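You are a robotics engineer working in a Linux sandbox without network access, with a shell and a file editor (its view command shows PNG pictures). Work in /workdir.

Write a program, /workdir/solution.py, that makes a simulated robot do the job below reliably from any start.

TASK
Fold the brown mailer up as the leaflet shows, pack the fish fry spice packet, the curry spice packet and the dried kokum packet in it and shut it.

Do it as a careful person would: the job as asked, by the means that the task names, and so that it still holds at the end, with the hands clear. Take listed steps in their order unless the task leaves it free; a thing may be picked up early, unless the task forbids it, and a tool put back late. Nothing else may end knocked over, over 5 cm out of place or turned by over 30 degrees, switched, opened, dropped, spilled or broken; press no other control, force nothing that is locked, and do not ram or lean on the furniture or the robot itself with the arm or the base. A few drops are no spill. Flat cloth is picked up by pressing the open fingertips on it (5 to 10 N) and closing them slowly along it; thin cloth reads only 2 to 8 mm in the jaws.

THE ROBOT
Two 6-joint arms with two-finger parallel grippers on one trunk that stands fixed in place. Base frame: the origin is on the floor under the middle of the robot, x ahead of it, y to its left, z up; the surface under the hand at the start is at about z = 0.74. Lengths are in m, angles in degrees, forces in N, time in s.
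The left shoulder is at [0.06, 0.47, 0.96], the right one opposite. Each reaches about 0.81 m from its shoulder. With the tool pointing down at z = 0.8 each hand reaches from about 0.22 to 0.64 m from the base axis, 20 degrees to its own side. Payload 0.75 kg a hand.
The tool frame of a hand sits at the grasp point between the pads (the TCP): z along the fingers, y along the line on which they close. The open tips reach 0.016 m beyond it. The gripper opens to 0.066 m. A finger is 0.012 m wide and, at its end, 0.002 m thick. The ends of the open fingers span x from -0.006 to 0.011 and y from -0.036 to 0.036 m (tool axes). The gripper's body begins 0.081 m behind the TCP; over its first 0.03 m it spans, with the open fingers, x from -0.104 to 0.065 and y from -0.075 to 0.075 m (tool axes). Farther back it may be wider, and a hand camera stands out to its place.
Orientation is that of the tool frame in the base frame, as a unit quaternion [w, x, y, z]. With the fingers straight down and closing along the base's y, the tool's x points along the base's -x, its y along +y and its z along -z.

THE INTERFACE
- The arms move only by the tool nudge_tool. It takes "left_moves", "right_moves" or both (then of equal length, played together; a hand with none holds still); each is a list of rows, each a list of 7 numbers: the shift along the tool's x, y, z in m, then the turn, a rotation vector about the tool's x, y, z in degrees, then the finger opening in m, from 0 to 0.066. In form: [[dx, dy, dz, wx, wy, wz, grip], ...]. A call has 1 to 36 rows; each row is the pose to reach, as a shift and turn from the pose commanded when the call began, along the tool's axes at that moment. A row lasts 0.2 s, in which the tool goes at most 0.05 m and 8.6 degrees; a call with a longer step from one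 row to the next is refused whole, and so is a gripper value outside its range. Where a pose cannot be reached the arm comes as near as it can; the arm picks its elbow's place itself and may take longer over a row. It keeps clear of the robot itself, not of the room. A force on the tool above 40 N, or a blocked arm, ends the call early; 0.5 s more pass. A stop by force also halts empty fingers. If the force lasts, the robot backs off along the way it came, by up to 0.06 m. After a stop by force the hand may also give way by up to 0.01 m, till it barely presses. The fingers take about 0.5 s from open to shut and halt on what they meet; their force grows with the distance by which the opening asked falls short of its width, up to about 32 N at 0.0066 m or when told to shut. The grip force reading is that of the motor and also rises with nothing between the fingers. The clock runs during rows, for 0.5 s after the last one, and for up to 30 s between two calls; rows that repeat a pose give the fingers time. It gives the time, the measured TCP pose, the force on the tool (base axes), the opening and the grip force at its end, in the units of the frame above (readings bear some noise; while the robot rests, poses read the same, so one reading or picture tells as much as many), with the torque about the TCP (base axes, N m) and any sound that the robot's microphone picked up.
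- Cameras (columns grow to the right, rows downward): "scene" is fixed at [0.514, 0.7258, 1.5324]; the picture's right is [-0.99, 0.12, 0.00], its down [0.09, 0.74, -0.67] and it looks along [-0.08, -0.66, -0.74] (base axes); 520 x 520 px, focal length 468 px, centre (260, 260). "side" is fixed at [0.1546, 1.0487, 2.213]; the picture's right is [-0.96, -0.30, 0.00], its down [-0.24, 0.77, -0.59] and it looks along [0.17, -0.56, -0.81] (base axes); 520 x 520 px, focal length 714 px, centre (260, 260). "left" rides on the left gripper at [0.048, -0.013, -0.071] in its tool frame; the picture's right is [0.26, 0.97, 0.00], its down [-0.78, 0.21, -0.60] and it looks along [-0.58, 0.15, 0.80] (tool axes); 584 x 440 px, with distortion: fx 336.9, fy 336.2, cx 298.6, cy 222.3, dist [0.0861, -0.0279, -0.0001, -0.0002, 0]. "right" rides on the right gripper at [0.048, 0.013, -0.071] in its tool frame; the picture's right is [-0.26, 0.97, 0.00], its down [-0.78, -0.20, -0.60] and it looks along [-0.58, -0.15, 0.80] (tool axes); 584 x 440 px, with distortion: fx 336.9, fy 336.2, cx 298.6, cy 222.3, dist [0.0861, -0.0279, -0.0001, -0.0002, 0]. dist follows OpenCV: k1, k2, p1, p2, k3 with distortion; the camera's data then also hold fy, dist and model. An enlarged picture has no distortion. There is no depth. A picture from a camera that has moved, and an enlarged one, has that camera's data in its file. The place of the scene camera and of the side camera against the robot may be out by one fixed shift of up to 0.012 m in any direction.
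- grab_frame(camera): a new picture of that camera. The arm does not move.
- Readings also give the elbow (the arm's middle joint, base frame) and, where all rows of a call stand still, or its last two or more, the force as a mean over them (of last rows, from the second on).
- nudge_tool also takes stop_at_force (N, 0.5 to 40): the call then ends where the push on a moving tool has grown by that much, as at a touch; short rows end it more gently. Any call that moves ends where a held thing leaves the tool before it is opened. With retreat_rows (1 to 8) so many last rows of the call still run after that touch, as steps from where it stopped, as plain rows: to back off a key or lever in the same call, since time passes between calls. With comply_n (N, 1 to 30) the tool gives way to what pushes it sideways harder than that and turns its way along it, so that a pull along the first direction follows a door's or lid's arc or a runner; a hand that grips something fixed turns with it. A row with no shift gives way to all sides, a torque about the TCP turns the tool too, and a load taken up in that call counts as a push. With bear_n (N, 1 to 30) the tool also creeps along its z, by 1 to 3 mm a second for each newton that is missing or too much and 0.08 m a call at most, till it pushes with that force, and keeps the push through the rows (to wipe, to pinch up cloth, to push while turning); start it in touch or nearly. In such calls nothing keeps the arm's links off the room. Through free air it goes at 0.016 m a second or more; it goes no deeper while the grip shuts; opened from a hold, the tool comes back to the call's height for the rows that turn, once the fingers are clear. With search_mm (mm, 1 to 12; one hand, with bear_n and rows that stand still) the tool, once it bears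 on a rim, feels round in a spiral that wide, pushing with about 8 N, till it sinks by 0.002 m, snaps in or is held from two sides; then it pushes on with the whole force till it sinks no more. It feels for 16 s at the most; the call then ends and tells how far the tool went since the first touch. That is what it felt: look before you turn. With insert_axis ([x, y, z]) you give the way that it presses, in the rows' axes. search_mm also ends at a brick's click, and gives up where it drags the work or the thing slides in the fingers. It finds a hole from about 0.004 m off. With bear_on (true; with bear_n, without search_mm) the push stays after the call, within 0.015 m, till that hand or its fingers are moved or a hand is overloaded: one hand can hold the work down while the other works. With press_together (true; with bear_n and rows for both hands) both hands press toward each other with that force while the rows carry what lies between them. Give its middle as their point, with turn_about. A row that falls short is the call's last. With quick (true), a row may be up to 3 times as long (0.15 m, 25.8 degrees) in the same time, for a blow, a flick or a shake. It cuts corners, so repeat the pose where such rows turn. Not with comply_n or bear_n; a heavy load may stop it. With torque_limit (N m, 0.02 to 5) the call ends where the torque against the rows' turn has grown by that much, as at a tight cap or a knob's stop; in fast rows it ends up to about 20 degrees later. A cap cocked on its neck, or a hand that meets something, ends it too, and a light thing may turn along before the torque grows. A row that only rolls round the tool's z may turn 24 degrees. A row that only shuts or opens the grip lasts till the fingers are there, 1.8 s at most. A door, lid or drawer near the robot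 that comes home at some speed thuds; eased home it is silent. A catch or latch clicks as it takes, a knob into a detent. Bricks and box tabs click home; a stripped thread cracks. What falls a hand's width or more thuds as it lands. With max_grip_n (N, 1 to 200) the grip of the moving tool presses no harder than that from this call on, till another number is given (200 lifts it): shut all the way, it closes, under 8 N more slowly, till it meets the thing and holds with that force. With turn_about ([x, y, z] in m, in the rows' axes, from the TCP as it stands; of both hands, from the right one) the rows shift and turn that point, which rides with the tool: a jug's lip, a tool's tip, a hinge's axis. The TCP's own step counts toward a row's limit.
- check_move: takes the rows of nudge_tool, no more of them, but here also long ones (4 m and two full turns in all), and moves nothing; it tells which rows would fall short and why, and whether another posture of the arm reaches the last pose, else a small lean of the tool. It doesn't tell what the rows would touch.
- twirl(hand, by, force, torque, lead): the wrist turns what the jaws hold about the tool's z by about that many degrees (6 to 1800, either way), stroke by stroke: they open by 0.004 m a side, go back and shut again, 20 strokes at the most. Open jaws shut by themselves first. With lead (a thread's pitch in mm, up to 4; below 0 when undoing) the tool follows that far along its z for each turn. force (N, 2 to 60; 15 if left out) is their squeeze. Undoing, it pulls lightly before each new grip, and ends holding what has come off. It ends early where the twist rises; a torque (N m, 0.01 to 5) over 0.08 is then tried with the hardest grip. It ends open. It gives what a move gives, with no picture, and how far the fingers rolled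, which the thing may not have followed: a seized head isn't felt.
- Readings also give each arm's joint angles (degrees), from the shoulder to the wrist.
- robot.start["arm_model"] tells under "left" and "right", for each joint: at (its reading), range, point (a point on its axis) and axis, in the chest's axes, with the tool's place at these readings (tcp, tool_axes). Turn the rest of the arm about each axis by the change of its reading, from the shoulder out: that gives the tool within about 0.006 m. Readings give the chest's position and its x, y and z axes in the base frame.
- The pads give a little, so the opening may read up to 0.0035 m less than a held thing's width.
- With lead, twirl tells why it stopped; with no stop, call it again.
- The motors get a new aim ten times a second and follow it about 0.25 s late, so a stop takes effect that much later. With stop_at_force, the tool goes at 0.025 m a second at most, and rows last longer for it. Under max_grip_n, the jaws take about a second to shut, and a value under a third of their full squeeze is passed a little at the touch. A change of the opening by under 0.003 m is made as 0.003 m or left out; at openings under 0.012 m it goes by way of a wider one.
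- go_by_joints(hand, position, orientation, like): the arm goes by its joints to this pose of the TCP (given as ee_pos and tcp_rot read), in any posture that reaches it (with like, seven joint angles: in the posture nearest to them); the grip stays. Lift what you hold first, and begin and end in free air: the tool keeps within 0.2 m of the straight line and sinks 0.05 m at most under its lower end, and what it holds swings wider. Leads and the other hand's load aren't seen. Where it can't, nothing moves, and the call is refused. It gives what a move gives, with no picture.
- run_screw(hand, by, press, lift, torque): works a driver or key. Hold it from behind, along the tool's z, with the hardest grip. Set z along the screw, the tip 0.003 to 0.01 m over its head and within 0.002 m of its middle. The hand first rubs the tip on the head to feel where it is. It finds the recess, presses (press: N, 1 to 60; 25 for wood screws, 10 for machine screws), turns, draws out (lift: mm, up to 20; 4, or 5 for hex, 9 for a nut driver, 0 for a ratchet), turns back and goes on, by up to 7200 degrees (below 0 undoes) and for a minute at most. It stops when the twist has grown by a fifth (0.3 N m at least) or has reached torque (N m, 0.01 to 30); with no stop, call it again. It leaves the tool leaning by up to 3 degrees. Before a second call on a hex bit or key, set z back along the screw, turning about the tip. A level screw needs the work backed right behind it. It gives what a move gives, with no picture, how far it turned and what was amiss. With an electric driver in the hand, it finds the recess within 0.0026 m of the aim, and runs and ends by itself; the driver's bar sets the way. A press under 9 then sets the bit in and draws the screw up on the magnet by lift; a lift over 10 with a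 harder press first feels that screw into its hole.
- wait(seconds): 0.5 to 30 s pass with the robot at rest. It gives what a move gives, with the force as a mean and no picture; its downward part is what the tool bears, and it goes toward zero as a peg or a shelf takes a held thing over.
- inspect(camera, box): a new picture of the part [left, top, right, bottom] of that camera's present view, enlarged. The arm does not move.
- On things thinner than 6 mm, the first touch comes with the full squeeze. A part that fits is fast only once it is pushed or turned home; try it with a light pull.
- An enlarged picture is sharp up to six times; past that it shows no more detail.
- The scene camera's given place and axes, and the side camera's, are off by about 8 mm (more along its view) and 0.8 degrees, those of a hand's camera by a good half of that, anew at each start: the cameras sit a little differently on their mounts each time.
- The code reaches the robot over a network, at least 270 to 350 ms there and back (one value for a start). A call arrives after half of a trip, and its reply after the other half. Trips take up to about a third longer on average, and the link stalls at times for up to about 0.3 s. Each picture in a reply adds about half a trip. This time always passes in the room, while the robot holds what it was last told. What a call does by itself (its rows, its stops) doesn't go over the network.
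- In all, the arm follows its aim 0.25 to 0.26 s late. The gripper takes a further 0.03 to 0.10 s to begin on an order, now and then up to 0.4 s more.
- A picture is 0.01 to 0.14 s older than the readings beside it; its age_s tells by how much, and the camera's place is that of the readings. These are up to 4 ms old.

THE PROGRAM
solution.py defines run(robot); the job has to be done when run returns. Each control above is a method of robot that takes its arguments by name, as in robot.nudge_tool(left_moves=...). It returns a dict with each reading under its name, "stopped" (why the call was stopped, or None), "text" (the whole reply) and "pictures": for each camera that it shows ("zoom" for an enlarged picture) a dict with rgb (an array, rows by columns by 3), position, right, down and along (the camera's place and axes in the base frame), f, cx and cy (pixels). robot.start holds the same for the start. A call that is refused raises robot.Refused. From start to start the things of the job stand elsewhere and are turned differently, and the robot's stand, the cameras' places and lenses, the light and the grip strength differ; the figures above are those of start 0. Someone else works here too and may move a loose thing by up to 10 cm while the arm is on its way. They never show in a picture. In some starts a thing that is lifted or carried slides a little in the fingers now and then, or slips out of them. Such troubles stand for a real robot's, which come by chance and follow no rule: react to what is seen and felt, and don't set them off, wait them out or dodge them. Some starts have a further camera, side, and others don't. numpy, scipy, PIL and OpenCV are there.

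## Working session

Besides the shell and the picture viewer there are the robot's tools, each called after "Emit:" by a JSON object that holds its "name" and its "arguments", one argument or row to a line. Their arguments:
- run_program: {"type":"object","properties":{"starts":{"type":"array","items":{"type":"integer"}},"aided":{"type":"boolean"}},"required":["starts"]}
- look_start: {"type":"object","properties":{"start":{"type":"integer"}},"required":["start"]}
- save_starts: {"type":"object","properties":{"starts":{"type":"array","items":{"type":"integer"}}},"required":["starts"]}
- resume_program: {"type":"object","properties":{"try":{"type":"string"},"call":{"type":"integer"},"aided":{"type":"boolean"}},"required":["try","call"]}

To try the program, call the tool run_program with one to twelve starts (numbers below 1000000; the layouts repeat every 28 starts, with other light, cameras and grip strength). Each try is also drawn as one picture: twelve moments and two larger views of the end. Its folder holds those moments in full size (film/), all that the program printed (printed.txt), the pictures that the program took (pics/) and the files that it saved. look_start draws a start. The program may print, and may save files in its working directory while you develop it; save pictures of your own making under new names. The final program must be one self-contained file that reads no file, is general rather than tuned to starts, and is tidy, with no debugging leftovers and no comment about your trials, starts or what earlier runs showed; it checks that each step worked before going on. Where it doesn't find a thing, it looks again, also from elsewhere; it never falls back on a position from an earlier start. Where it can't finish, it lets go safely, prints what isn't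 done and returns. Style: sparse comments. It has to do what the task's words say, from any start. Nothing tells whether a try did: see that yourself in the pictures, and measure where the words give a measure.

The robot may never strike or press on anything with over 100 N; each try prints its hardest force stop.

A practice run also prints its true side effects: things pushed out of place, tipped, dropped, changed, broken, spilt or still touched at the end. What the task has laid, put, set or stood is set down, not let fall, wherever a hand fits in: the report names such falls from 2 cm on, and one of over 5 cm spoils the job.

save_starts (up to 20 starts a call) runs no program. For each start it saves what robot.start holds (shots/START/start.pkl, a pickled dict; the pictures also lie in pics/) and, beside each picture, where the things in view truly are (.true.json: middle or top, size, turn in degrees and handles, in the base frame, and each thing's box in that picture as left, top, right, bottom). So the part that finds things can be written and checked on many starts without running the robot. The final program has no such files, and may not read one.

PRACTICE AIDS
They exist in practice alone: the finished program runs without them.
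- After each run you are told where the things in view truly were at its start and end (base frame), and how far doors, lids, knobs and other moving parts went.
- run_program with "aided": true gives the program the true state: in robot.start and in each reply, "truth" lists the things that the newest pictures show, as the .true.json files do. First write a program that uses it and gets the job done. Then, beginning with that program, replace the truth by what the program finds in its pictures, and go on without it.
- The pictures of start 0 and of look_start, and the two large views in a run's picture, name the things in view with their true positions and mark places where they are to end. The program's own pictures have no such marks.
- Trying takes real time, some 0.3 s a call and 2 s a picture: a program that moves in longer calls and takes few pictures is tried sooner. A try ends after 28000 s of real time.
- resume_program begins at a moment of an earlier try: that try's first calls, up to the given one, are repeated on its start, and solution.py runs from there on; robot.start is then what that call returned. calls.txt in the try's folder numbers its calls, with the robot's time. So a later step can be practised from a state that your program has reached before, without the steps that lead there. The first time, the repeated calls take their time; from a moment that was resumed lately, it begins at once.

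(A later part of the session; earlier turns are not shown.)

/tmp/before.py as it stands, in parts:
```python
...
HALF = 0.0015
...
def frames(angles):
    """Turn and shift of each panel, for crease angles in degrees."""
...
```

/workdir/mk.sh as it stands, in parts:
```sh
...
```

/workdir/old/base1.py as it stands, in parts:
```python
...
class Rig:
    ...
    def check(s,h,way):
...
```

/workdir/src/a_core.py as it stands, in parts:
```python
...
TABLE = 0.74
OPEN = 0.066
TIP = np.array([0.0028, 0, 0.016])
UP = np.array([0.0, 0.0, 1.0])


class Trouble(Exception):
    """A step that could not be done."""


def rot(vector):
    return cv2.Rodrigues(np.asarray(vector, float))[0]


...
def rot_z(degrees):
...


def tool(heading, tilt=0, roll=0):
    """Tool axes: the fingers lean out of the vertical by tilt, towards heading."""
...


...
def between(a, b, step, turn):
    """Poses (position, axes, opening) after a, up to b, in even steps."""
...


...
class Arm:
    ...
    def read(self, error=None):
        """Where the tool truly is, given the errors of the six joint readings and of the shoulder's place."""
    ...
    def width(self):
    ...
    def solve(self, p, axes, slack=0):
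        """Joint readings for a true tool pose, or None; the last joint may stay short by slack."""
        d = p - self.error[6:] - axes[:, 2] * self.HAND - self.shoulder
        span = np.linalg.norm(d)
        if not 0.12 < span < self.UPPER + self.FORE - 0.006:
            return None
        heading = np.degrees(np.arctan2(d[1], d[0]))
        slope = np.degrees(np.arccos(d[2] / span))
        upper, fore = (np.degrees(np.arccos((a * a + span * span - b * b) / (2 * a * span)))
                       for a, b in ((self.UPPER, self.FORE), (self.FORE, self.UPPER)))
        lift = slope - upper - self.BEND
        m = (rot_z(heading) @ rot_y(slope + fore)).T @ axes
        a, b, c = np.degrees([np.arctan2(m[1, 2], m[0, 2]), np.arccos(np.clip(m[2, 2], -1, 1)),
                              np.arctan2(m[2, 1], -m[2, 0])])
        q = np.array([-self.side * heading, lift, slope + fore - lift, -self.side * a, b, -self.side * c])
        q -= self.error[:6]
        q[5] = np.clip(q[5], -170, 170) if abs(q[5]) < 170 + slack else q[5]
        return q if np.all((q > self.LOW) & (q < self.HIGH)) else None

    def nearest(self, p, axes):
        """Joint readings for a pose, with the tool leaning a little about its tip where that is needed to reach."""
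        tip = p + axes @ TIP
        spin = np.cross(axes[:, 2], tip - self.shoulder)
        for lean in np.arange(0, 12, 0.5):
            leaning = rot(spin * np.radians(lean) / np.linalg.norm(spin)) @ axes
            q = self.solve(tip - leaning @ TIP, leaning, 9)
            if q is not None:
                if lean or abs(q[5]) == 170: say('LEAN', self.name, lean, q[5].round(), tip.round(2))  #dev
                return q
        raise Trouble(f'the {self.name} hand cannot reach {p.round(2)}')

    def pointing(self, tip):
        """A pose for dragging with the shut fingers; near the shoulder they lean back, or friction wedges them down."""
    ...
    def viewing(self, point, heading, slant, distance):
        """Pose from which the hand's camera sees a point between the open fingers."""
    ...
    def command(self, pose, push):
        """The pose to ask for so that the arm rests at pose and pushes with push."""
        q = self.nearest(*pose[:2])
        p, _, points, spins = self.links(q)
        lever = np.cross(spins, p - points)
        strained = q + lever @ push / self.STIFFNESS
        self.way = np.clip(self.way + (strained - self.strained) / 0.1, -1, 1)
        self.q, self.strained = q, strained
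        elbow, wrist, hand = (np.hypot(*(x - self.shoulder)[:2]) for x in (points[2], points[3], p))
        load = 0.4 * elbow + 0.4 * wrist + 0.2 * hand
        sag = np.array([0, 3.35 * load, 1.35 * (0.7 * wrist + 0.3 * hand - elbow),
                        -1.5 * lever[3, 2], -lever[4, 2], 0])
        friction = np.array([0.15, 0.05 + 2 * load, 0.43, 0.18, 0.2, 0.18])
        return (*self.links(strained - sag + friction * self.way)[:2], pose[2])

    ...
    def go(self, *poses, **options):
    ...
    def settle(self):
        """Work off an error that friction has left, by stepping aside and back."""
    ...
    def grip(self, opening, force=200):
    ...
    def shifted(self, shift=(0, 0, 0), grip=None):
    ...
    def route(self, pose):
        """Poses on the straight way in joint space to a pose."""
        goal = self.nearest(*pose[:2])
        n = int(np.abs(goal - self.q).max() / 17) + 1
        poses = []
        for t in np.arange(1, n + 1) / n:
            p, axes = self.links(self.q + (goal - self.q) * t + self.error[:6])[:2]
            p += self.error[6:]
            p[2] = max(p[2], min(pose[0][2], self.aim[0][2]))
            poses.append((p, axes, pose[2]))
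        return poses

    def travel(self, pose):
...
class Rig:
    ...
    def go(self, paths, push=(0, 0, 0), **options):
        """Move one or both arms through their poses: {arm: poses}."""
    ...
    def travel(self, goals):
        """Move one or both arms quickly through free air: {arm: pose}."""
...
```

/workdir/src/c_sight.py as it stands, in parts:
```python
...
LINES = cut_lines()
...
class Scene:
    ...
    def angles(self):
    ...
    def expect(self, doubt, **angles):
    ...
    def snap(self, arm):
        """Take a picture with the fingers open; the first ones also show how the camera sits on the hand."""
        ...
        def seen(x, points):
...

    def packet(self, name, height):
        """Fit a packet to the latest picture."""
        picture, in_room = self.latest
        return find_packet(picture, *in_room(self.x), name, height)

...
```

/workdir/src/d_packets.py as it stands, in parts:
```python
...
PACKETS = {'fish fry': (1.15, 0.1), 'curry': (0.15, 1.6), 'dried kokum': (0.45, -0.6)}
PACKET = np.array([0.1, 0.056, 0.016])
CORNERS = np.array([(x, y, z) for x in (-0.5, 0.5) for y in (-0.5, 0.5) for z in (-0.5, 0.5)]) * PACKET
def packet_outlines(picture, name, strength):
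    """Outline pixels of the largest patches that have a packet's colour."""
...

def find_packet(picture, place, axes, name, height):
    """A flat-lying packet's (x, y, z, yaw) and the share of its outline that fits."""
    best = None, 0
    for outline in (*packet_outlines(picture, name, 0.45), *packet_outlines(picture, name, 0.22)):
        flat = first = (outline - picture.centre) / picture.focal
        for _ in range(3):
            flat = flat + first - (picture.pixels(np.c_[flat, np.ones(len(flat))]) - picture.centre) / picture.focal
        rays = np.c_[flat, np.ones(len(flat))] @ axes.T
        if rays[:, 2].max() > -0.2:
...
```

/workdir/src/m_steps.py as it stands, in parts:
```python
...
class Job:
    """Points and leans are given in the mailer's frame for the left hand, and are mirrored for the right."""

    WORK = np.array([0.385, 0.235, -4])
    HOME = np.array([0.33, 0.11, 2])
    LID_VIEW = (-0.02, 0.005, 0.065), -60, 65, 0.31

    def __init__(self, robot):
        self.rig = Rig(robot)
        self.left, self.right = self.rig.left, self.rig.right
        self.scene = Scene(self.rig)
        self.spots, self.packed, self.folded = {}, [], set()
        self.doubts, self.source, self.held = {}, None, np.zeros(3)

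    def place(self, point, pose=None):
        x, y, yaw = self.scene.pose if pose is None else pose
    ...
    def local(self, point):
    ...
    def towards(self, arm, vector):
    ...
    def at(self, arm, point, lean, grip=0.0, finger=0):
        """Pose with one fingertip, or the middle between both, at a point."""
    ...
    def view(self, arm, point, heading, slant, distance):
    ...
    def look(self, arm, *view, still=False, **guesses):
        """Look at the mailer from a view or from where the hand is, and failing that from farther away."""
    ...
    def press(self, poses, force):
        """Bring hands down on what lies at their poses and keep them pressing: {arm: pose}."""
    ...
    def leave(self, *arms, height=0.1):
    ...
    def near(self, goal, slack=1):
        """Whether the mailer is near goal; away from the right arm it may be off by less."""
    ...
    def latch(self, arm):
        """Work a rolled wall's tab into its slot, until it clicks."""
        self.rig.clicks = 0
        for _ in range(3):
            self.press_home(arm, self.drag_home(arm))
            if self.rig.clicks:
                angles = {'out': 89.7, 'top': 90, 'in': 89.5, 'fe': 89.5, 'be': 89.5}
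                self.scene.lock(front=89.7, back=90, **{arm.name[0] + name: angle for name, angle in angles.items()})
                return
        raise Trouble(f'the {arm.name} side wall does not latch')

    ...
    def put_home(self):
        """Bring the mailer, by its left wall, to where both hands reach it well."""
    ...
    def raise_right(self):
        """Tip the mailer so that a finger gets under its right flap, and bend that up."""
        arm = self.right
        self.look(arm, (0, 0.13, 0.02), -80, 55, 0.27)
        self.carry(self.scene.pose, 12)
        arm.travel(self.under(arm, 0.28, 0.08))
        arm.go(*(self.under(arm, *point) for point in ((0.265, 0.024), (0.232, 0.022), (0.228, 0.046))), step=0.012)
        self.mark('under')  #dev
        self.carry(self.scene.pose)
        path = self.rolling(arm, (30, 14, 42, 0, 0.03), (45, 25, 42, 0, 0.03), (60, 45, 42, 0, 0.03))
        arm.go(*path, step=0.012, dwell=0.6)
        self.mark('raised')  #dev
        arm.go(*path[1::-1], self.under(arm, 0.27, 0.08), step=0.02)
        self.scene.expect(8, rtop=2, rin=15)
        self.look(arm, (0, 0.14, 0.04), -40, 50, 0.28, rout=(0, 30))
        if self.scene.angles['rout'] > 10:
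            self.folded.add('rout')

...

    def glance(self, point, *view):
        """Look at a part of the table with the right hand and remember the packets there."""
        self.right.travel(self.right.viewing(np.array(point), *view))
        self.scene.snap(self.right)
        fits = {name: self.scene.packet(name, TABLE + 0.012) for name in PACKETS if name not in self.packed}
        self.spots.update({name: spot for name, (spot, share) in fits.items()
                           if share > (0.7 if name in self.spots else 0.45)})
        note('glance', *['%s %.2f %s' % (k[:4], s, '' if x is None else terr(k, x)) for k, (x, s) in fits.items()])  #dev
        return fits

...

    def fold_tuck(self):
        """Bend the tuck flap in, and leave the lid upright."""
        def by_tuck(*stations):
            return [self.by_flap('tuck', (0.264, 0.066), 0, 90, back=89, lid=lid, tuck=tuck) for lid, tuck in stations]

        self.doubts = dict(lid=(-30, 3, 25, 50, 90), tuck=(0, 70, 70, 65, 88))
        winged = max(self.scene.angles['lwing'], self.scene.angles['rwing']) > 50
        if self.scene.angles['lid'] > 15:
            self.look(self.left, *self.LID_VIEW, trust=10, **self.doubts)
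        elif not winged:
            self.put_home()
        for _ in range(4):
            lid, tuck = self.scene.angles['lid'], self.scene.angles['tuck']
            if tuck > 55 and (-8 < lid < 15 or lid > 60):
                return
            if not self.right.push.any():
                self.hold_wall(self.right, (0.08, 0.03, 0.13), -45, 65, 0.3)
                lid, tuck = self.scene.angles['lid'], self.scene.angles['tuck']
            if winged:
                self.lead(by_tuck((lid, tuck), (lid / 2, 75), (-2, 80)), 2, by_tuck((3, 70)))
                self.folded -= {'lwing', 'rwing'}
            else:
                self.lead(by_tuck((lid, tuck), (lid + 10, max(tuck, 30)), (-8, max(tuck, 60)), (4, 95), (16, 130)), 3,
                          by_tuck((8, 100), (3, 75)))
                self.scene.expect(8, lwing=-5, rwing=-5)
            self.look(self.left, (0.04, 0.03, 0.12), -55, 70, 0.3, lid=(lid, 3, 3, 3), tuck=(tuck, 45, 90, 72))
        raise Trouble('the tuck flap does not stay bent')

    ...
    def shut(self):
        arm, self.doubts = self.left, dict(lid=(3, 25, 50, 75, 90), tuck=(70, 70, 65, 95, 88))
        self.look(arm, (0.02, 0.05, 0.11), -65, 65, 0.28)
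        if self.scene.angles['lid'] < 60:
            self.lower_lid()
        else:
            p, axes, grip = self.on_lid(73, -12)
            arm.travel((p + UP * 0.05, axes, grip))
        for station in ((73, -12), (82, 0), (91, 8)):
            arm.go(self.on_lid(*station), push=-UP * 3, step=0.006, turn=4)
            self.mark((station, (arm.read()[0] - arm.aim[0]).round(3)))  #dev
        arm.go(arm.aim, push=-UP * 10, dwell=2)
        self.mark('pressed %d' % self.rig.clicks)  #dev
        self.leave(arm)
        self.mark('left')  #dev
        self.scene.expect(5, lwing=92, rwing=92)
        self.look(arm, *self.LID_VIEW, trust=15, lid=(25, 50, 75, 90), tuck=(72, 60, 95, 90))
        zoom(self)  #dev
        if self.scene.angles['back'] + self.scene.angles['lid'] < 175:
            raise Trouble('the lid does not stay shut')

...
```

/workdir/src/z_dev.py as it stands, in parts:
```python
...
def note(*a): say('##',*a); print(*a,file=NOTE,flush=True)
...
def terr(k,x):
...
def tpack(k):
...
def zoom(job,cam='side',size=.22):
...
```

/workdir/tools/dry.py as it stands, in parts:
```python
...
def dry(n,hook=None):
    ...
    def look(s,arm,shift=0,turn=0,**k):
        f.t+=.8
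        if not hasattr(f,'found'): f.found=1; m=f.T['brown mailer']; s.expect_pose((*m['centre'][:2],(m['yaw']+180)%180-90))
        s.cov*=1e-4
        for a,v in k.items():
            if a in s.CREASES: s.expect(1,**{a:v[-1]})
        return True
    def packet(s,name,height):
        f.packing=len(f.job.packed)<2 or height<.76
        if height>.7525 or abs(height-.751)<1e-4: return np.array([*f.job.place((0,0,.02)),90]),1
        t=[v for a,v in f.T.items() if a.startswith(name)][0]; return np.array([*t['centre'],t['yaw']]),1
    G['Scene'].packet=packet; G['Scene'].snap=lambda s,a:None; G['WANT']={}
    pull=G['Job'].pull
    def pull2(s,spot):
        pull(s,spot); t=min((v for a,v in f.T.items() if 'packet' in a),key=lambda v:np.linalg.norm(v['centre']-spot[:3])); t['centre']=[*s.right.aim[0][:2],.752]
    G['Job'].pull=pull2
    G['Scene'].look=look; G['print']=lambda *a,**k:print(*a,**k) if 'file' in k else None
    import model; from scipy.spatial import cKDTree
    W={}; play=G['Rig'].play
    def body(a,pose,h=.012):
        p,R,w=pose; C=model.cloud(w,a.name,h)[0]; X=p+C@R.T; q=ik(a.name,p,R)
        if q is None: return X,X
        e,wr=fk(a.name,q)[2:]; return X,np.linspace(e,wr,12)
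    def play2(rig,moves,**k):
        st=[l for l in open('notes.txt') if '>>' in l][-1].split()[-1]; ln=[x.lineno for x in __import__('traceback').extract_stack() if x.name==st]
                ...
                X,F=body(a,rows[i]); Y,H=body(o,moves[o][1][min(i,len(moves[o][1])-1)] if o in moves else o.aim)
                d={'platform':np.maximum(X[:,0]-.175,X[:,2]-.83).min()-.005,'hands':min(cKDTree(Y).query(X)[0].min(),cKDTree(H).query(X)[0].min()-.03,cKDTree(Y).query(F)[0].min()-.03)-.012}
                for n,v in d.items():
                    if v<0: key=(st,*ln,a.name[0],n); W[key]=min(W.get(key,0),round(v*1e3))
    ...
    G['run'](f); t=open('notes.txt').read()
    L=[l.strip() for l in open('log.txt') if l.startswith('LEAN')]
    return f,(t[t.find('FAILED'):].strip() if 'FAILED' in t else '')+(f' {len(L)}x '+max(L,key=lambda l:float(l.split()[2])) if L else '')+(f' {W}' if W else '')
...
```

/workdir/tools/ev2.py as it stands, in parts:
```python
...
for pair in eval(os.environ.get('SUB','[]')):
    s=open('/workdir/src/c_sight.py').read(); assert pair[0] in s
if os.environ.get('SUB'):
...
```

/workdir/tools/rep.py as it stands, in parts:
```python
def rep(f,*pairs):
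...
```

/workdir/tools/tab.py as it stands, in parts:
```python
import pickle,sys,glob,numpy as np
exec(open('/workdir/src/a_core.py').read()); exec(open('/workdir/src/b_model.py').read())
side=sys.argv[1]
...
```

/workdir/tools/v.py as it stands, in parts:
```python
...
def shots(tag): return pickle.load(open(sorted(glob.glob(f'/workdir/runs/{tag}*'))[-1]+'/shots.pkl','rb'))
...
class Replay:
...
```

```bash
cd /workdir; cp -r src old/src_090; python3 - <<'E'
s=open('/workdir/src/d_packets.py').read()
i=s.index('def find_packet')
s=s[:i]+'''def attitude(spot):
    """Axes of a packet at a spot: (x, y, z, yaw, lean about x, lean about y)."""
    return rot(np.radians([*spot[4:], 0])) @ rot_z(spot[3])


def find_packet(picture, place, axes, name, height):
    """A packet's spot and the share of its outline that fits; it lies flat unless leaning fits clearly better."""
    def match(outline, start):
        def misses(x):
            corners = x[:3] + CORNERS @ attitude(np.r_[x, 0, 0][:6]).T
            pixels = picture.pixels((corners - place) @ axes)
            hull = pixels[cv2.convexHull(pixels.astype(np.float32), returnPoints=False)[:, 0]]
            edges = np.roll(hull, -1, 0) - hull
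            normals = edges[:, ::-1] * [1, -1] / np.linalg.norm(edges, axis=1)[:, None]
            afloat = (corners[:, 2].min() + PACKET[2] / 2 - height) / 0.01
            return ((outline[:, None] - hull) * normals).sum(2).max(1) + 1, np.full(30, afloat), edges

        x = least_squares(lambda x: np.concatenate(misses(x)[:2]), start, loss='cauchy', f_scale=1.5, max_nfev=30,
                          x_scale=[0.001, 0.001, 0.002, 1, 2, 2][:len(start)]).x
        errors, _, edges = misses(x)
        return np.r_[x, 0, 0][:6], (np.abs(errors) < 2.5).sum() / np.abs(edges).max(1).sum()

    fits = []
    for outline in (*packet_outlines(picture, name, 0.45), *packet_outlines(picture, name, 0.22)):
        flat = first = (outline - picture.centre) / picture.focal
        for _ in range(3):
            flat = flat + first - (picture.pixels(np.c_[flat, np.ones(len(flat))]) - picture.centre) / picture.focal
        rays = np.c_[flat, np.ones(len(flat))] @ axes.T
        if rays[:, 2].max() > -0.2:
            continue
        ground = place + rays * ((height - place[2]) / rays[:, 2:])
        middle, sides, yaw = cv2.minAreaRect(ground[:, :2].astype(np.float32))
        if 0.035 < max(sides) < 0.16 and 0.1 < middle[0] < 0.85 and abs(middle[1]) < 0.7:
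            starts = [(*middle, height, turn) for turn in (yaw, yaw + 90)]
            fits += [(*match(outline, start), outline, start) for start in starts]
    spot, share = max(fits, key=lambda result: result[1], default=(None, 0))[:2]
    if share < 0.7:
        leaning = [match(outline, (*start, *lean)) for _, fitting, outline, start in fits if fitting > 0.15
                   for lean in ((25, 0), (-25, 0), (0, 25), (0, -25))]
        better, most = max(leaning, key=lambda result: result[1], default=(None, 0))
        if most > max(0.8, share + 0.15):
            return better, most
    return spot, share
'''
open('/workdir/src/d_packets.py','w').write(s)
E
cat > tools/pv.py <<'E'
# packet fits on stored pictures, with the camera pose as estimated at the last look
exec(open('/workdir/tools/v.py').read())
from multiprocessing import Pool
def one(a):
    tag,lo=a; S=shots(tag); d=sorted(glob.glob(f'/workdir/runs/{tag}*'))[-1]; B=pickle.load(open(d+'/before.pkl','rb')); C=pickle.load(open(d+'/check.pkl','rb')); n0=pickle.loads(C['pack'])['n']; n1=pickle.loads(C['fold_tuck'])['n'] if 'fold_tuck' in C else 9999
    looks={b['shot'] for b in B}; out=[]
    st=pickle.load(open('/workdir/shots/0/start.pkl','rb'))
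    for i,s in enumerate(S):
        if s['cam']!='right' or not n0<s['n']<n1 or i in looks or s['box']: continue
        b=min((b for b in B if b['shot']>i),key=lambda b:b['shot'],default=B[-1]); rp=Replay({**st,**s['r']}); j=Job(rp); j.scene.x=b['x'].copy(); j.scene.mounted={j.right}; rp.shot=s['pic']; j.scene.snap(j.right)
        for name in PACKETS:
            t=[v for k,v in s['T'].items() if k.startswith(name)]
            if t and abs(t[0]['centre'][1]-.11)<.06 and t[0]['tilt']<5: continue
            t0=time.time(); x,sh=j.scene.packet(name,TABLE+.012); t0=time.time()-t0
            if x is None: continue
            lean=np.linalg.norm(x[4:])
            if lean>0 or t and t[0]['tilt']>5: out.append('%s %d %s share %.2f lean %s %s %.1fs'%(tag,i,name[:5],sh,x[4:].round(),'err %s yaw %.0f tilt %.0f'%(((x[:3]-t[0]['centre'])*1e3).round(),(x[3]-t[0]['yaw']+90)%180-90,t[0]['tilt']) if t else 'UNSEEN',t0))
        if len(out)>lo: break
    return out
if __name__=='__main__':
    tags=[d.split('/')[-1] for p in sys.argv[2:] for d in sorted(glob.glob(f'/workdir/runs/{p}*'))]
    with Pool(8) as P:
        for o in P.map(one,[(t,int(sys.argv[1])) for t in tags]): print('\n'.join(o)) if o else 0
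E
nproc; time python3 tools/pv.py 24 090
```

```text
2multiprocessing.pool.RemoteTraceback: 
"""
Traceback (most recent call last):
  File "/workdir/tools/pv.py", line 5, in one
    tag,lo=a; S=shots(tag); d=sorted(glob.glob(f'/workdir/runs/{tag}*'))[-1]; B=pickle.load(open(d+'/before.pkl','rb')); C=pickle.load(open(d+'/check.pkl','rb')); n0=pickle.loads(C['pack'])['n']; n1=pickle.loads(C['fold_tuck'])['n'] if 'fold_tuck' in C else 9999
                                                                                                                                                                                   ~^^^^^^^^
KeyError: 'pack'
"""

The above exception was the direct cause of the following exception:

Traceback (most recent call last):
  File "/workdir/tools/pv.py", line 23, in <module>
    for o in P.map(one,[(t,int(sys.argv[1])) for t in tags]): print('\n'.join(o)) if o else 0
             ~~~~~^^^^^^^^^^^^^^^^^^^^^^^^^^^^^^^^^^^^^^^^^^
KeyError: 'pack'

real	0m34.386s
user	0m52.687s
sys	0m2.126s
```

```bash
cd /workdir; sed -i 's/Pool(8)/Pool(2)/' tools/pv.py; time python3 tools/pv.py 22 090_start114 090_start107 090_start100 090_start112 090_start113 090_start115 090_start116 090_start117 090_start118
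```

```text
090_start114 44 curry share 0.58 lean [0. 0.] err [ 5. -0. -5.] yaw 4 tilt 16 0.4s
090_start114 44 dried share 0.95 lean [-20.  26.] err [  0.  -4. -20.] yaw 2 tilt 0 0.4s
090_start114 45 curry share 0.95 lean [-11.  12.] err [ 3.  1. -3.] yaw -0 tilt 16 0.5s
090_start114 46 curry share 0.96 lean [-11.  11.] err [ 4. -1. -2.] yaw -0 tilt 16 0.6s
090_start114 47 curry share 0.93 lean [-10.  12.] err [ 1. -2.  0.] yaw -0 tilt 16 0.6s
090_start114 47 dried share 0.82 lean [-19.   5.] err [ -1.   9. -12.] yaw 14 tilt 0 0.7s
090_start114 48 curry share 0.95 lean [-11.  12.] err [ 3.  2. -4.] yaw -1 tilt 16 0.5s
090_start114 49 curry share 0.81 lean [0. 0.] err [ 18.   5. -22.] yaw 7 tilt 16 0.1s
090_start114 49 dried share 0.95 lean [-18.  19.] err [  4.  -5. -13.] yaw -4 tilt 0 0.4s
090_start114 50 curry share 0.95 lean [-11.  12.] err [ 3.  0. -3.] yaw -0 tilt 16 0.5s
090_start114 51 curry share 0.96 lean [-12.  11.] err [ 4. -2. -1.] yaw -0 tilt 16 0.5s
090_start114 52 curry share 0.95 lean [-10.  12.] err [ 2. -2.  0.] yaw 0 tilt 16 0.5s
090_start114 53 curry share 0.95 lean [-11.  12.] err [ 3.  1. -3.] yaw -0 tilt 16 0.6s
090_start114 55 curry share 0.38 lean [0. 0.] err [ 35.   4. -14.] yaw 25 tilt 16 0.6s
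090_start114 56 curry share 0.32 lean [0. 0.] err [-12.  -9. -16.] yaw -86 tilt 16 0.5s
090_start114 57 curry share 0.83 lean [0. 0.] err [ 13. -12. -15.] yaw 8 tilt 16 0.1s
090_start114 57 dried share 0.90 lean [26. 29.] err [-34.  23.  70.] yaw 84 tilt 0 0.5s
090_start114 58 curry share 0.94 lean [-11.  13.] err [ 2.  0. -3.] yaw -0 tilt 16 0.5s
090_start114 59 curry share 0.95 lean [-12.  12.] err [ 3. -5.  5.] yaw -0 tilt 16 0.6s
090_start114 60 curry share 0.94 lean [-11.  12.] err [ 2. -3.  0.] yaw 0 tilt 16 0.6s
090_start114 61 curry share 0.95 lean [-12.  12.] err [ 2. -6.  3.] yaw -0 tilt 16 0.5s
090_start114 65 curry share 0.59 lean [0. 0.] err [ 4. -1. -4.] yaw 4 tilt 16 0.4s
090_start114 65 dried share 0.95 lean [-21.  27.] err [ -0.  -5. -19.] yaw 1 tilt 0 0.4s
090_start107 38 fish  share 0.84 lean [-65.  -5.] err [ 3.  1. 40.] yaw -89 tilt 0 0.5s
090_start107 50 dried share 0.91 lean [54.  7.] err [ 3.  1. -0.] yaw 3 tilt 52 0.5s
090_start107 60 dried share 0.19 lean [0. 0.] err [-14.  44. -38.] yaw 0 tilt 90 0.3s
090_start107 61 dried share 0.25 lean [0. 0.] err [108.  41. -39.] yaw 53 tilt 90 0.2s
090_start107 63 dried share 0.30 lean [0. 0.] err [ 53.  13. -38.] yaw 13 tilt 90 0.2s
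090_start107 65 dried share 0.94 lean [90.  2.] err [ 4. -0.  4.] yaw 0 tilt 90 0.5s
090_start107 69 dried share 0.21 lean [0. 0.] err [-35.  19. -38.] yaw -89 tilt 90 0.4s
090_start107 70 dried share 0.23 lean [0. 0.] err [ 65.  91. -38.] yaw -35 tilt 90 0.4s
090_start107 72 dried share 0.29 lean [0. 0.] err [ 50.  13. -38.] yaw 13 tilt 90 0.3s
090_start107 74 dried share 0.94 lean [89.  1.] err [ 4. -1.  5.] yaw -0 tilt 90 0.6s
090_start107 78 dried share 0.20 lean [0. 0.] err [-36.  19. -38.] yaw -88 tilt 90 0.4s
090_start107 79 dried share 0.26 lean [0. 0.] err [106.  37. -38.] yaw 55 tilt 90 0.4s
090_start107 81 dried share 0.29 lean [0. 0.] err [ 50.  13. -38.] yaw 14 tilt 90 0.3s
090_start107 83 dried share 0.91 lean [-90.  -3.] err [ 3. -1.  8.] yaw -2 tilt 90 0.5s
090_start107 87 dried share 0.18 lean [0. 0.] err [ 23.  21. -38.] yaw -88 tilt 90 0.3s
090_start107 88 dried share 0.23 lean [0. 0.] err [ 38.  88. -38.] yaw 51 tilt 90 0.4s
090_start107 90 dried share 0.29 lean [0. 0.] err [ 49.  14. -38.] yaw 13 tilt 90 0.3s
090_start107 92 dried share 0.94 lean [-91.  -1.] err [ 4. -0.  4.] yaw 0 tilt 90 0.5s
090_start113 38 dried share 0.86 lean [25. 18.] err [-18.  -8.  14.] yaw -70 tilt 0 0.5s
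090_start115 38 dried share 0.83 lean [13. 30.] err [-14.  -9.  16.] yaw -64 tilt 0 0.6s
090_start117 41 dried share 0.81 lean [25. 13.] err [-2.  0.  3.] yaw -69 tilt 0 0.5s
real	0m34.685s
user	0m45.326s
sys	0m0.928s
```

```bash
cd /workdir; python3 - <<'E'
exec(open('/workdir/tools/rep.py').read())
s=open('/workdir/src/m_steps.py').read()
i=s.index('    def glance(self'); k=s.index('    def fold_tuck(self')
s=s[:i]+'''    def room(self, *poses):
        """How far a hand keeps from the mailer on its way through poses."""
        panel, ends = LINES[:2]
        turns, shifts = (np.array(a)[panel] for a in zip(*frames(self.scene.angles).values()))
        card = (np.einsum('nij,nkj->nki', turns, ends) + shifts[:, None]).reshape(-1, 3)
        card = card @ rot_z(self.scene.pose[2]).T + self.place((0, 0, 0))
        path = [poses[0], *(step for a, b in zip(poses, poses[1:]) for step in between(a, b, 0.02, 10))]
        points = np.array([(card - p) @ axes for p, axes, _ in path])[:, :, None]
        return np.linalg.norm(points - np.clip(points, HAND[:, 0], HAND[:, 1]), axis=-1).min()

    def detour(self, pose):
        """Take the right hand a higher way towards a pose where the straight one passes too near the mailer."""
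        path = [self.right.aim, *self.right.route(pose)]
        for rise in (0, 0.03, 0.06, 0.1):
            raised = [(p + UP * rise, axes, pose[2]) for p, axes, _ in path]
            if self.room(*raised) > 0.01:
                break
        if rise:
            note('detour', rise, self.room(*path), self.room(*raised))  #dev
            self.right.go(*raised)

    def fly(self, pose):
        self.detour(pose)
        self.right.travel(pose)

    def glance(self, sought, point, heading, slant, distance):
        """Look at a part of the table with the right hand, remember the packets there, and give the sought one."""
        for extra in (0, 0.03, 0.06, 0.12):
            pose = self.right.viewing(np.array(point), heading, slant, distance + extra)
            if self.room(pose) > 0.02 and self.right.nearest(*pose[:2]) is not None:
                break
        else:
            return None, 0
        self.fly(pose)
        self.scene.snap(self.right)
        fits = {name: self.scene.packet(name, TABLE + 0.012, name == sought)
                for name in PACKETS if name not in self.packed}
        self.spots.update({name: spot for name, (spot, share) in fits.items()
                           if share > (0.7 if name in self.spots else 0.45)})
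        note('glance', extra or '', *['%s %.2f %s%s' % (k[:4], s, '' if x is None else terr(k, x), x[4:].round() if x is not None and x[4] else '') for k, (x, s) in fits.items()])  #dev
        return fits[sought]

    def handling(self, spot):
        """Heading, tilt and pose for taking a packet, and point and lean for laying it in; None where none will do.

        The fingers do not fit down to the mailer's floor, so a low packet is held near one end and set on the other.
        """
        arm, floor, askew = self.right, 2 * HALF + PACKET[2] * len(self.packed), rot(np.radians([*spot[4:], 0]))
        x, y, _ = self.local(spot[:3])
        if -0.13 < x < 0.2 and y > -0.17 or np.linalg.norm(spot[4:]) > 25:
            return None
        options = []
        for heading, end, lean, extra in product((spot[3], spot[3] + 180), (1, -1), range(14, 32, 3),
                                                 (0, 0.008, 0.016, 0.022)):
            height = max(0.038, floor + 0.0065) + extra
            pitch = np.degrees(np.arcsin((height - floor - 0.0065) / 0.078))
            tilt, along = lean - end * pitch, end * (0.028 if pitch > 1 else 0.01)
            axes, target = askew @ tool(heading, tilt), ((0, -along, height), (-90, lean))
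            take = spot[:3] + askew @ rot_z(heading) @ [along, 0, -0.001] - axes @ TIP, axes, 0.0
            joints = [arm.solve(p + UP * z, axes)
                      for (p, axes, _), rise in ((take, 0.05), (self.at(arm, *target), 0.1)) for z in (0, rise)]
            off_stand = take[0][0] - 0.11 * axes[0, 2] > 0.255
            if all(q is not None and q[2] > 28 for q in joints) and axes[2, 2] < -0.743 and off_stand:
                strain = 0.1 * abs(joints[0][5] - joints[2][5]) + 6 * max(0, 24 - joints[1][4])
                options.append((abs(tilt) + lean + 3000 * extra + strain, heading, tilt, take, target))
        for _, heading, tilt, (p, axes, _), target in sorted(options, key=lambda option: option[0]):
            if self.room(*((p + shift, axes, 0) for shift in (-0.05 * axes[:, 2], 0, UP * 0.065))) > 0.012:
                return heading, tilt, (p, axes, 0.0), target
        return None

    def locate(self, name):
        """Find a packet and measure it from close by, with the hand turned as for taking it; None if it isn't seen."""
        for overview in ((0.47, -0.24), (0.36, -0.2), (0.5, -0.4), (0.56, -0.1), (0.33, -0.42), (0.4, 0.05)):
            if name not in self.spots:
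                self.glance(name, (*overview, TABLE), 30, 27, 0.42)
            for slant, least in ((27, 0.68), (12, 0.68), (40, 0.68), (27, 0.55)):
                if name not in self.spots:
                    break
                guess = self.spots[name]
                heading, tilt = (self.handling(guess) or (30, 20))[:2]
                spot, share = self.glance(name, guess[:3], heading, min(tilt + slant, 70), 0.23)
                if share > least and np.linalg.norm(spot[:2] - guess[:2]) < 0.03:
                    if not spot[4:].any() or abs(attitude(spot)[:, 2] @ attitude(guess)[:, 2]) > 0.99:
                        del self.spots[name]
                        return spot
            self.spots.pop(name, None)
        return None

    def pull(self, spot):
        """Drag a packet with a fingertip to the nearest place where it can be taken; one that leans, downhill."""
        arm, ways = self.right, [rot_z(heading)[:, 0] for heading in range(0, 360, 30)]
        flat, axes = np.array([*spot[:2], TABLE + 0.012, spot[3], 0, 0]), attitude(spot)
        for length in (0.012, 0.025, 0.04, 0.06, 0.1):
            good = [way for way in ways if self.handling(flat + np.r_[way * length, 0, 0, 0])]
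            if good:
                break
        else:
            raise Trouble('a packet is out of reach')
        way = max(good, key=lambda way: way @ (np.mean(good, 0) + 2 * axes[:, 2] * np.sign(axes[2, 2])))
        pose = arm.pointing(spot[:3] + UP / np.abs(2 * axes[2] / PACKET).max())
        self.fly((pose[0] + UP * 0.06, *pose[1:]))
        self.press({arm: pose}, 5)
        arm.go(arm.shifted(way * (length + 0.018)), push=2.5 * way - 5 * UP, step=0.008)
        self.leave(arm)

    def take(self, pose):
        """Grasp a packet and lift it; tell whether it is held."""
        arm, (p, axes, _) = self.right, pose
        self.fly((p - axes[:, 2] * 0.05, axes, OPEN))
        arm.go((p - axes[:, 2] * 0.018, axes, OPEN), step=0.015, dwell=0.2)
        arm.settle()
        arm.go((p, axes, OPEN), step=0.005)
        self.mark('down %s' % ((arm.read()[0] - pose[0]) @ axes * 1e3).round(1))  #dev
        if arm.read()[0][2] < p[2] + 0.005:
            arm.grip(0, 18)
        self.mark('gripped %.1f' % (arm.width() * 1e3))  #dev
        if not self.holding():
            arm.grip(OPEN)
        arm.go(arm.shifted(UP * 0.02), arm.shifted(UP * 0.065), step=0.02)
        return self.holding()

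    def holding(self):
        return 0.048 < self.right.width() < 0.061

    def lay(self, point, lean):
        """Carry the held packet in from the right, past the lid, and set it down in the mailer."""
        self.look(self.left)
        arm, (p, axes, _) = self.right, self.at(self.right, point, lean)
        above = p + UP * (0.13 - point[2])
        beside = above + self.towards(arm, (-0.01, 0.22, 0)), axes, 0.0
        self.detour(beside)
        arm.go(*arm.route(beside), (above, axes, 0.0), step=0.045, turn=8.4)
        if self.holding():
            arm.go((p + UP * 0.03, axes, 0.0), step=0.02)
            arm.settle()
            arm.go((p, axes, 0.0), step=0.006)
            self.mark('laid %s w %.1f' % (((arm.read()[0] - p) * 1e3).round(1), arm.width() * 1e3))  #dev
        arm.grip(0.061)
        arm.go((above, axes, 0.061), step=0.02)

    def inside(self, name):
        """Look into the mailer and tell whether the packet lies there."""
        self.fly(self.view(self.right, *self.FLOOR_VIEW))
        self.look(self.right)
        spot, share = self.scene.packet(name, TABLE + 0.011 + PACKET[2] * len(self.packed))
        note('inside', name, share, '' if spot is None else terr(name, spot), tpack(name))  #dev
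        return share > 0.3 and np.all(np.abs(self.local(spot[:3])) < [0.04, 0.07, 0.065])

    def pack(self):
        """Pack the packets one by one; one that cannot be taken where it lies waits for the others."""
        def watch():
            self.rig.travel({self.left: self.view(self.left, (0, 0.1, 0.03), -80, 50, 0.36),
                             self.right: self.view(self.right, *self.FLOOR_VIEW)})
            self.look(self.right)

        self.doubts, self.spots = {}, {}
        watch()
        if not self.near(self.HOME, 2):
            self.put_home()
            watch()
        waiting, postponed = [name for name in PACKETS if name not in self.packed], set()
        for _ in range(12):
            name = waiting[0]
            self.right.travel(self.view(self.right, (0, 0.2, 0.03), -60, 30, 0.3))
            spot = self.locate(name)
            plan = None if spot is None else self.handling(spot)
            if plan:
                self.source = plan[2]
                if self.take(plan[2]):
                    self.lay(*plan[3])
                self.source = None
            if self.inside(name):
                self.packed.append(waiting.pop(0))
                if not waiting:
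                    zoom(self)  #dev
                    return
            elif not plan and name not in postponed and len(waiting) > 1:
                postponed.add(name)
                waiting.append(waiting.pop(0))
            elif spot is None:
                raise Trouble(f'the {name} packet is not to be seen')
            elif not plan:
                self.pull(spot)
        raise Trouble(f'the {waiting[0]} packet is not in the mailer')

'''+s[k:]
open('/workdir/src/m_steps.py','w').write(s)
rep('m_steps.py',"    LID_VIEW = (-0.02, 0.005, 0.065), -60, 65, 0.31\n","    LID_VIEW = (-0.02, 0.005, 0.065), -60, 65, 0.31\n    FLOOR_VIEW = (0, 0, 0.03), -80, 35, 0.27\n")
rep('a_core.py',"UP = np.array([0.0, 0.0, 1.0])\n","""UP = np.array([0.0, 0.0, 1.0])
HAND = np.array([[(-0.016, -0.048, -0.02), (0.016, 0.048, 0.016)],  # boxes round the open gripper, in tool axes
                 [(-0.03, -0.062, -0.08), (0.027, 0.062, -0.02)],
                 [(-0.027, -0.075, -0.107), (0.027, 0.075, -0.08)],
                 [(0.03, -0.032, -0.1), (0.065, 0.032, -0.071)],
                 [(-0.108, -0.024, -0.14), (-0.04, 0.024, -0.09)],
                 [(-0.04, -0.035, -0.23), (0.03, 0.035, -0.1)]])
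""")
rep('a_core.py','''        """Joint readings for a pose, with the tool leaning a little about its tip where that is needed to reach."""''','''        """Joint readings for a pose or None, with the tool leaning a little about its tip where that is needed."""''',
"""        raise Trouble(f'the {self.name} hand cannot reach {p.round(2)}')
""","""        return None

    def reach(self, pose):
        q = self.nearest(*pose[:2])
        if q is None:
            raise Trouble(f'the {self.name} hand cannot reach {pose[0].round(2)}')
        return q
""","        q = self.nearest(*pose[:2])\n        p, _, points","        q = self.reach(pose)\n        p, _, points","goal = self.nearest(*pose[:2])","goal = self.reach(pose)")
rep('c_sight.py',"def packet(self, name, height):","def packet(self, name, height, may_lean=False):","name, height)\n\n    def loosen","name, height, may_lean)\n\n    def loosen")
rep('d_packets.py',"def find_packet(picture, place, axes, name, height):","def find_packet(picture, place, axes, name, height, may_lean):","    if share < 0.7:","    if may_lean and share < 0.7:")
E
grep -n "HAND" src/*.py | head; cat tools/rep.py
```

```text
src/a_core.py:16:HAND = np.array([[(-0.016, -0.048, -0.02), (0.016, 0.048, 0.016)],  # boxes round the open gripper, in tool axes
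src/a_core.py:75:    UPPER, BEND, FORE, HAND = 0.30594, 11.31, 0.3, 0.1996
src/a_core.py:130:        return wrist + axes[:, 2] * self.HAND, axes, points, spins
src/a_core.py:134:        d = p - self.error[6:] - axes[:, 2] * self.HAND - self.shoulder
src/a_core.py:181:        wrist = p - axes[:, 2] * self.HAND - self.shoulder
src/m_steps.py:598:        return np.linalg.norm(points - np.clip(points, HAND[:, 0], HAND[:, 1]), axis=-1).min()
def rep(f,*pairs):
    p='/workdir/src/'+f; s=open(p).read()
    for a,b in zip(pairs[::2],pairs[1::2]):
        assert s.count(a)==1,(s.count(a),a)
        s=s.replace(a,b)
    open(p,'w').write(s)
```

```bash
cd /workdir; python3 - <<'E'
exec(open('/workdir/tools/rep.py').read())
rep('a_core.py',"""HAND = np.array([[(-0.016, -0.048, -0.02), (0.016, 0.048, 0.016)],  # boxes round the open gripper, in tool axes
                 [(-0.03, -0.062, -0.08), (0.027, 0.062, -0.02)],
                 [(-0.027, -0.075, -0.107), (0.027, 0.075, -0.08)],
                 [(0.03, -0.032, -0.1), (0.065, 0.032, -0.071)],
                 [(-0.108, -0.024, -0.14), (-0.04, 0.024, -0.09)],
                 [(-0.04, -0.035, -0.23), (0.03, 0.035, -0.1)]])
""","""GRIPPER = np.array([[(-0.016, -0.048, -0.02), (0.016, 0.048, 0.016)],  # boxes round the open hand, in tool axes
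                    [(-0.03, -0.062, -0.08), (0.027, 0.062, -0.02)],
                    [(-0.027, -0.075, -0.107), (0.027, 0.075, -0.08)],
                    [(0.03, -0.032, -0.1), (0.065, 0.032, -0.071)],
                    [(-0.108, -0.024, -0.14), (-0.04, 0.024, -0.09)],
                    [(-0.04, -0.035, -0.23), (0.03, 0.035, -0.1)]])
""")
rep('m_steps.py',"HAND[:, 0], HAND[:, 1]","GRIPPER[:, 0], GRIPPER[:, 1]",
"        self.rig.clicks = 0\n        for _ in range(3):\n            self.press_home","        for _ in range(3):\n            self.press_home",
"        arm = self.right\n        self.look(arm, (0, 0.13, 0.02), -80, 55, 0.27)","        arm, self.rig.clicks = self.right, 0\n        self.look(arm, (0, 0.13, 0.02), -80, 55, 0.27)")
E
for n in 112 113 114 115 116; do echo == $n; grep -A14 '>> shut' runs/090_start$n*/notes.txt | tail -8 | cut -c1-170; done; grep -B3 -A1 '## [0-9]* pressed [01] ' runs/090_start11[23]*/log.txt | tail -12 | cut -c1-150
```

```text
== 112
330 ((73, -12), array([0.004, 0.001, 0.001])) | 327 109 -1 3/0 back=91 front=89 lbe=90 lfe=90 lid=64 lin=87 lout=90 ltop=92 lwing=94 rwing=94 tuck=107
331 ((82, 0), array([0.003, 0.001, 0.002])) | 327 109 -1 3/0 back=91 front=89 lbe=90 lfe=90 lid=74 lin=87 lout=90 ltop=92 lwing=94 rwing=94 tuck=102
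332 ((91, 8), array([0.002, 0.   , 0.001])) | 327 109 -1 3/0 back=91 front=89 lbe=90 lfe=90 lid=86 lin=87 lout=90 ltop=92 lwing=94 rwing=94 tuck=94
333 pressed 1 | 324 113 -1 3/0 back=91 front=89 lbe=90 lfe=90 lid=92 lin=87 lout=90 ltop=92 lwing=94 rwing=94 tuck=88
334 left | 324 113 -1 3/0 back=91 front=89 lbe=90 lfe=90 lid=91 lin=87 lout=90 ltop=92 lwing=94 rtop=94 tuck=88
336 look l -14/-4/38/55/m-27/m-20/m26/m44 -2 1 -0.3 front=90(89) back=90(91) lid=92(91) tuck=91(88)? lfe=90(90) lbe=90(90) lout=90(90) ltop=92(92) lin=90(87) lwing=90(94)
342 680s >> end
END 324 113 -1 3/0 lbe=90 lfe=90 lin=87 lout=90 ltop=92 lwing=94 rfe=90 rin=86 rout=90 rtop=94
== 113
338 ((73, -12), array([0.003, 0.001, 0.003])) | 322 112 -1 2/0 back=91 front=89 lfe=90 lid=61 lin=88 lout=90 ltop=91 lwing=93 rtop=94 rwing=94 tuck=108
339 ((82, 0), array([0.002, 0.001, 0.002])) | 322 112 -1 2/0 back=91 front=89 lfe=90 lid=73 lin=88 lout=90 ltop=91 lwing=93 rtop=94 rwing=94 tuck=103
340 ((91, 8), array([0.001, 0.001, 0.002])) | 322 112 -1 2/0 back=91 front=89 lfe=90 lid=84 lin=88 lout=90 ltop=91 lwing=93 rtop=94 rwing=94 tuck=96
341 pressed 1 | 321 114 -1 2/0 back=91 front=89 lbe=90 lfe=90 lid=89 lin=88 lout=90 ltop=91 lwing=93 rwing=94 tuck=90
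342 left | 321 114 -1 2/0 back=91 front=89 lfe=90 lid=90 lin=88 lout=90 ltop=91 lwing=93 rtop=94 rwing=94 tuck=90
344 look l -2/15/11/46/m-17/m-15/m39/m51 -0 -2 0.1 front=89(89) back=89(91) lid=92(90) tuck=93(90)? lfe=90(90) lbe=90(90) lout=90(90) ltop=91(91) lin=90(88) lwing=91(93)?
350 686s >> end
END 321 114 -1 2/0 lbe=90 lfe=90 lin=88 lout=90 ltop=91 lwing=93 rfe=90 rout=90 rtop=94 rwing=94
== 114
570 ((73, -12), array([0.007, 0.   , 0.006])) | 327 113 -1 4/0 back=91 front=89 lfe=90 lid=56 lin=88 lout=90 ltop=91 lwing=94 rtop=94 rwing=93 tuck=109
571 ((82, 0), array([ 0.005, -0.   ,  0.006])) | 327 113 -1 4/0 back=91 front=89 lbe=90 lfe=90 lid=68 lin=88 lout=90 ltop=91 lwing=94 rwing=93 tuck=106
572 ((91, 8), array([ 0.003, -0.   ,  0.004])) | 327 113 -1 4/0 back=91 front=89 lbe=90 lfe=90 lid=81 lin=88 lout=90 ltop=91 lwing=94 rwing=93 tuck=98
573 pressed 1 | 325 116 -1 4/0 back=91 front=89 lbe=90 lfe=90 lid=88 lin=88 lout=90 ltop=91 lwing=94 rwing=93 tuck=92
574 left | 325 116 -1 4/0 back=91 front=89 lfe=90 lid=88 lin=88 lout=90 ltop=91 lwing=94 rtop=93 rwing=93 tuck=92
576 look l 3/5/53/67/m-2/m-13/m46/m55 7 -2 -0.3 front=90(89) back=90(91) lid=91(88) tuck=88(92)? lfe=90(90) lbe=90(90) lout=89(90) ltop=92(91) lin=90(88) lwing=94(94)? rf
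582 1007s >> end
END 325 116 -1 4/0 lbe=90 lfe=90 lin=88 lout=90 ltop=91 lwing=94 rfe=90 rout=90 rtop=93 rwing=93
== 115
350 ((73, -12), array([0.003, 0.001, 0.002])) | 338 115 -1 6/0 back=91 front=89 lbe=90 lfe=90 lid=62 lin=88 lout=90 ltop=92 lwing=94 rwing=94 tuck=108
351 ((82, 0), array([0.002, 0.001, 0.   ])) | 337 115 -1 6/0 back=91 front=89 lbe=90 lfe=90 lid=74 lin=88 lout=90 ltop=92 lwing=94 rwing=94 tuck=103
352 ((91, 8), array([ 0.002,  0.001, -0.001])) | 337 115 -1 6/0 back=91 front=89 lbe=90 lfe=90 lid=86 lin=88 lout=90 ltop=92 lwing=94 rwing=94 tuck=94
353 pressed 1 | 337 115 -1 6/0 back=91 front=89 lbe=90 lfe=90 lid=92 lin=88 lout=90 ltop=92 lwing=94 rwing=94 tuck=88
354 left | 337 115 -1 6/0 back=91 front=89 lbe=90 lfe=90 lid=92 lin=88 lout=90 ltop=92 lwing=94 rtop=93 tuck=88
356 look l 2/1/44/59/m-18/m-14/m30/m44 3 -2 1.1 front=90(89) back=89(91) lid=92(92) tuck=91(88)? lfe=89(90) lbe=89(90) lout=89(90) ltop=91(92) lin=90(88) lwing=91(94)? rf
362 694s >> end
END 337 115 -1 6/0 lbe=90 lfe=90 lid=92 lin=88 lout=90 ltop=92 lwing=94 rfe=90 rin=86 rout=90 rtop=93
== 116
348 ((73, -12), array([0.003, 0.002, 0.001])) | 317 115 -1 2/0 back=91 front=89 lbe=90 lfe=90 lid=66 lin=88 lout=90 ltop=92 lwing=94 rwing=92 tuck=106
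349 ((82, 0), array([0.002, 0.002, 0.001])) | 317 115 -1 2/0 back=91 front=89 lbe=90 lfe=90 lid=77 lin=88 lout=90 ltop=92 lwing=94 rwing=92 tuck=101
350 ((91, 8), array([0.002, 0.002, 0.   ])) | 316 115 -1 2/0 back=91 front=89 lbe=90 lfe=90 lid=88 lin=88 lout=90 ltop=92 lwing=94 rwing=92 tuck=92
351 pressed 1 | 316 115 -1 2/0 back=91 front=89 lbe=90 lfe=90 lid=92 lin=88 lout=90 ltop=92 lwing=94 rtop=93 tuck=88
352 left | 316 115 -1 2/0 back=91 front=89 lbe=90 lfe=90 lid=91 lin=88 lout=90 ltop=92 lwing=94 rtop=93 tuck=88
354 look l -11/14/44/62 2 -1 0.3 front=90(89) back=90(91) lid=92(91) tuck=94(88)? lfe=90(90) lbe=90(90) lout=90(90) ltop=92(92) lin=91(88) lwing=88(94)? rfe=89 rbe=90 rou
360 723s >> end
END 316 115 -1 2/0 lbe=90 lfe=90 lin=88 lout=90 ltop=92 lwing=94 rfe=90 rout=90 rtop=93 rwing=92
runs/090_start112/log.txt-332 662s l [287 128 841] [2 0 1] F [-1  2  3] w66.0  | 327 109 -1 3/0 back=91 front=89 lbe=90 lfe=90 lid=86 lin=87 lout=90 l
runs/090_start112/log.txt-## 332 ((91, 8), array([0.002, 0.   , 0.001])) | 327 109 -1 3/0 back=91 front=89 lbe=90 lfe=90 lid=86 lin=87 lout=90 ltop=92
runs/090_start112/log.txt-333 665s l [284 132 835] [-1  5 -5] F [ 2 -2  7] w66.0  | 324 113 -1 3/0 back=91 front=89 lbe=90 lfe=90 lid=92 lin=87 lout=9
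runs/090_start112/log.txt:## 333 pressed 1 | 324 113 -1 3/0 back=91 front=89 lbe=90 lfe=90 lid=92 lin=87 lout=90 ltop=92 lwing=94 rwing=94 tuck=88
runs/090_start112/log.txt-334 667s l [286 132 936] [2 0 1] F [ 1  0 -2] w66.0  | 324 113 -1 3/0 back=91 front=89 lbe=90 lfe=90 lid=91 lin=87 lout=90 l
--
runs/090_start113/log.txt-340 668s l [286 123 842] [1 1 2] F [-2  4  2] w66.0  | 322 112 -1 2/0 back=91 front=89 lfe=90 lid=84 lin=88 lout=90 ltop=91 
runs/090_start113/log.txt-## 340 ((91, 8), array([0.001, 0.001, 0.002])) | 322 112 -1 2/0 back=91 front=89 lfe=90 lid=84 lin=88 lout=90 ltop=91 lwing=
runs/090_start113/log.txt-341 672s l [284 127 836] [ 0  4 -4] F [ 1 -2  4] w66.0  | 321 114 -1 2/0 back=91 front=89 lbe=90 lfe=90 lid=89 lin=88 lout=9
runs/090_start113/log.txt:## 341 pressed 1 | 321 114 -1 2/0 back=91 front=89 lbe=90 lfe=90 lid=89 lin=88 lout=90 ltop=91 lwing=93 rwing=94 tuck=90
runs/090_start113/log.txt-342 673s l [286 126 937] [ 2 -1  1] F [ 0  0 -2] w66.0  | 321 114 -1 2/0 back=91 front=89 lfe=90 lid=90 lin=88 lout=90 ltop=
```

```bash
cd /workdir; python3 - <<'E'
exec(open('/workdir/tools/rep.py').read())
rep('m_steps.py',"arm.go(arm.aim, push=-UP * 10, dwell=2)","arm.go(arm.aim, push=-UP * 17, dwell=2)")
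s=open('tools/dry.py').read()
s=s.replace("def packet(s,name,height):","def packet(s,name,height,may_lean=False):").replace("(0,0,.02)),90]),1","(0,0,.02)),90,0,0]),float(f.job.right.aim[0][1]>0 and getattr(f,'laid',0)>len(f.job.packed))").replace("np.array([*t['centre'],t['yaw']]),1","np.array([*t['centre'],t['yaw'],0,0]),1")
s=s.replace("    G['Job'].pull=pull2\n","""    G['Job'].pull=pull2; lay=G['Job'].lay
    def lay2(s,*a): lay(s,*a); f.laid=getattr(f,'laid',0)+1
    G['Job'].lay=lay2
""").replace("            pull(s,spot);","XX").replace("        pull(s,spot); t=min","        G['note']('detour PULL',spot.round(3)); pull(s,spot); t=min")
s=s.replace("    L=[l.strip() for l in open('log.txt') if l.startswith('LEAN')]","    L=[l.strip() for l in open('log.txt') if l.startswith('LEAN')]; D=[l.strip()[:50] for l in open('notes.txt') if l.startswith(('detour','glance 0.'))]\n    if D: print(n,D)")
s=s.replace("            if a in s.CREASES: s.expect(1,**{a:v[-1]})\n","            if a in s.CREASES: s.expect(1,**{a:v[-1]})\n        if 'rout' in f.job.folded and 'rin' in s.locked and s.angles['tuck']<20: s.expect(1,lid=-33,rwing=-10,lwing=-3)\n")
open('tools/dry.py','w').write(s)
s=open('tools/pv.py').read().replace("TABLE+.012)","TABLE+.012,True)"); open('tools/pv.py','w').write(s)
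E
./mk.sh tries=4; time python3 tools/dry.py all x x
```

```text
0 292 calls 655 s  24x LEAN right 3.5 -4.0 [0.35 0.01 0.82]
25 ['detour 0.03 0.00801078022198327 0.0355770924648280', 'detour 0.03 0.008010780221983253 0.035577092464828', 'detour PULL [  0.651  -0.174   0.752 126.      0. ', 'detour 0.03 0.0 0.012050422387416895']
real	0m36.383s
user	0m35.722s
sys	0m0.548s
```

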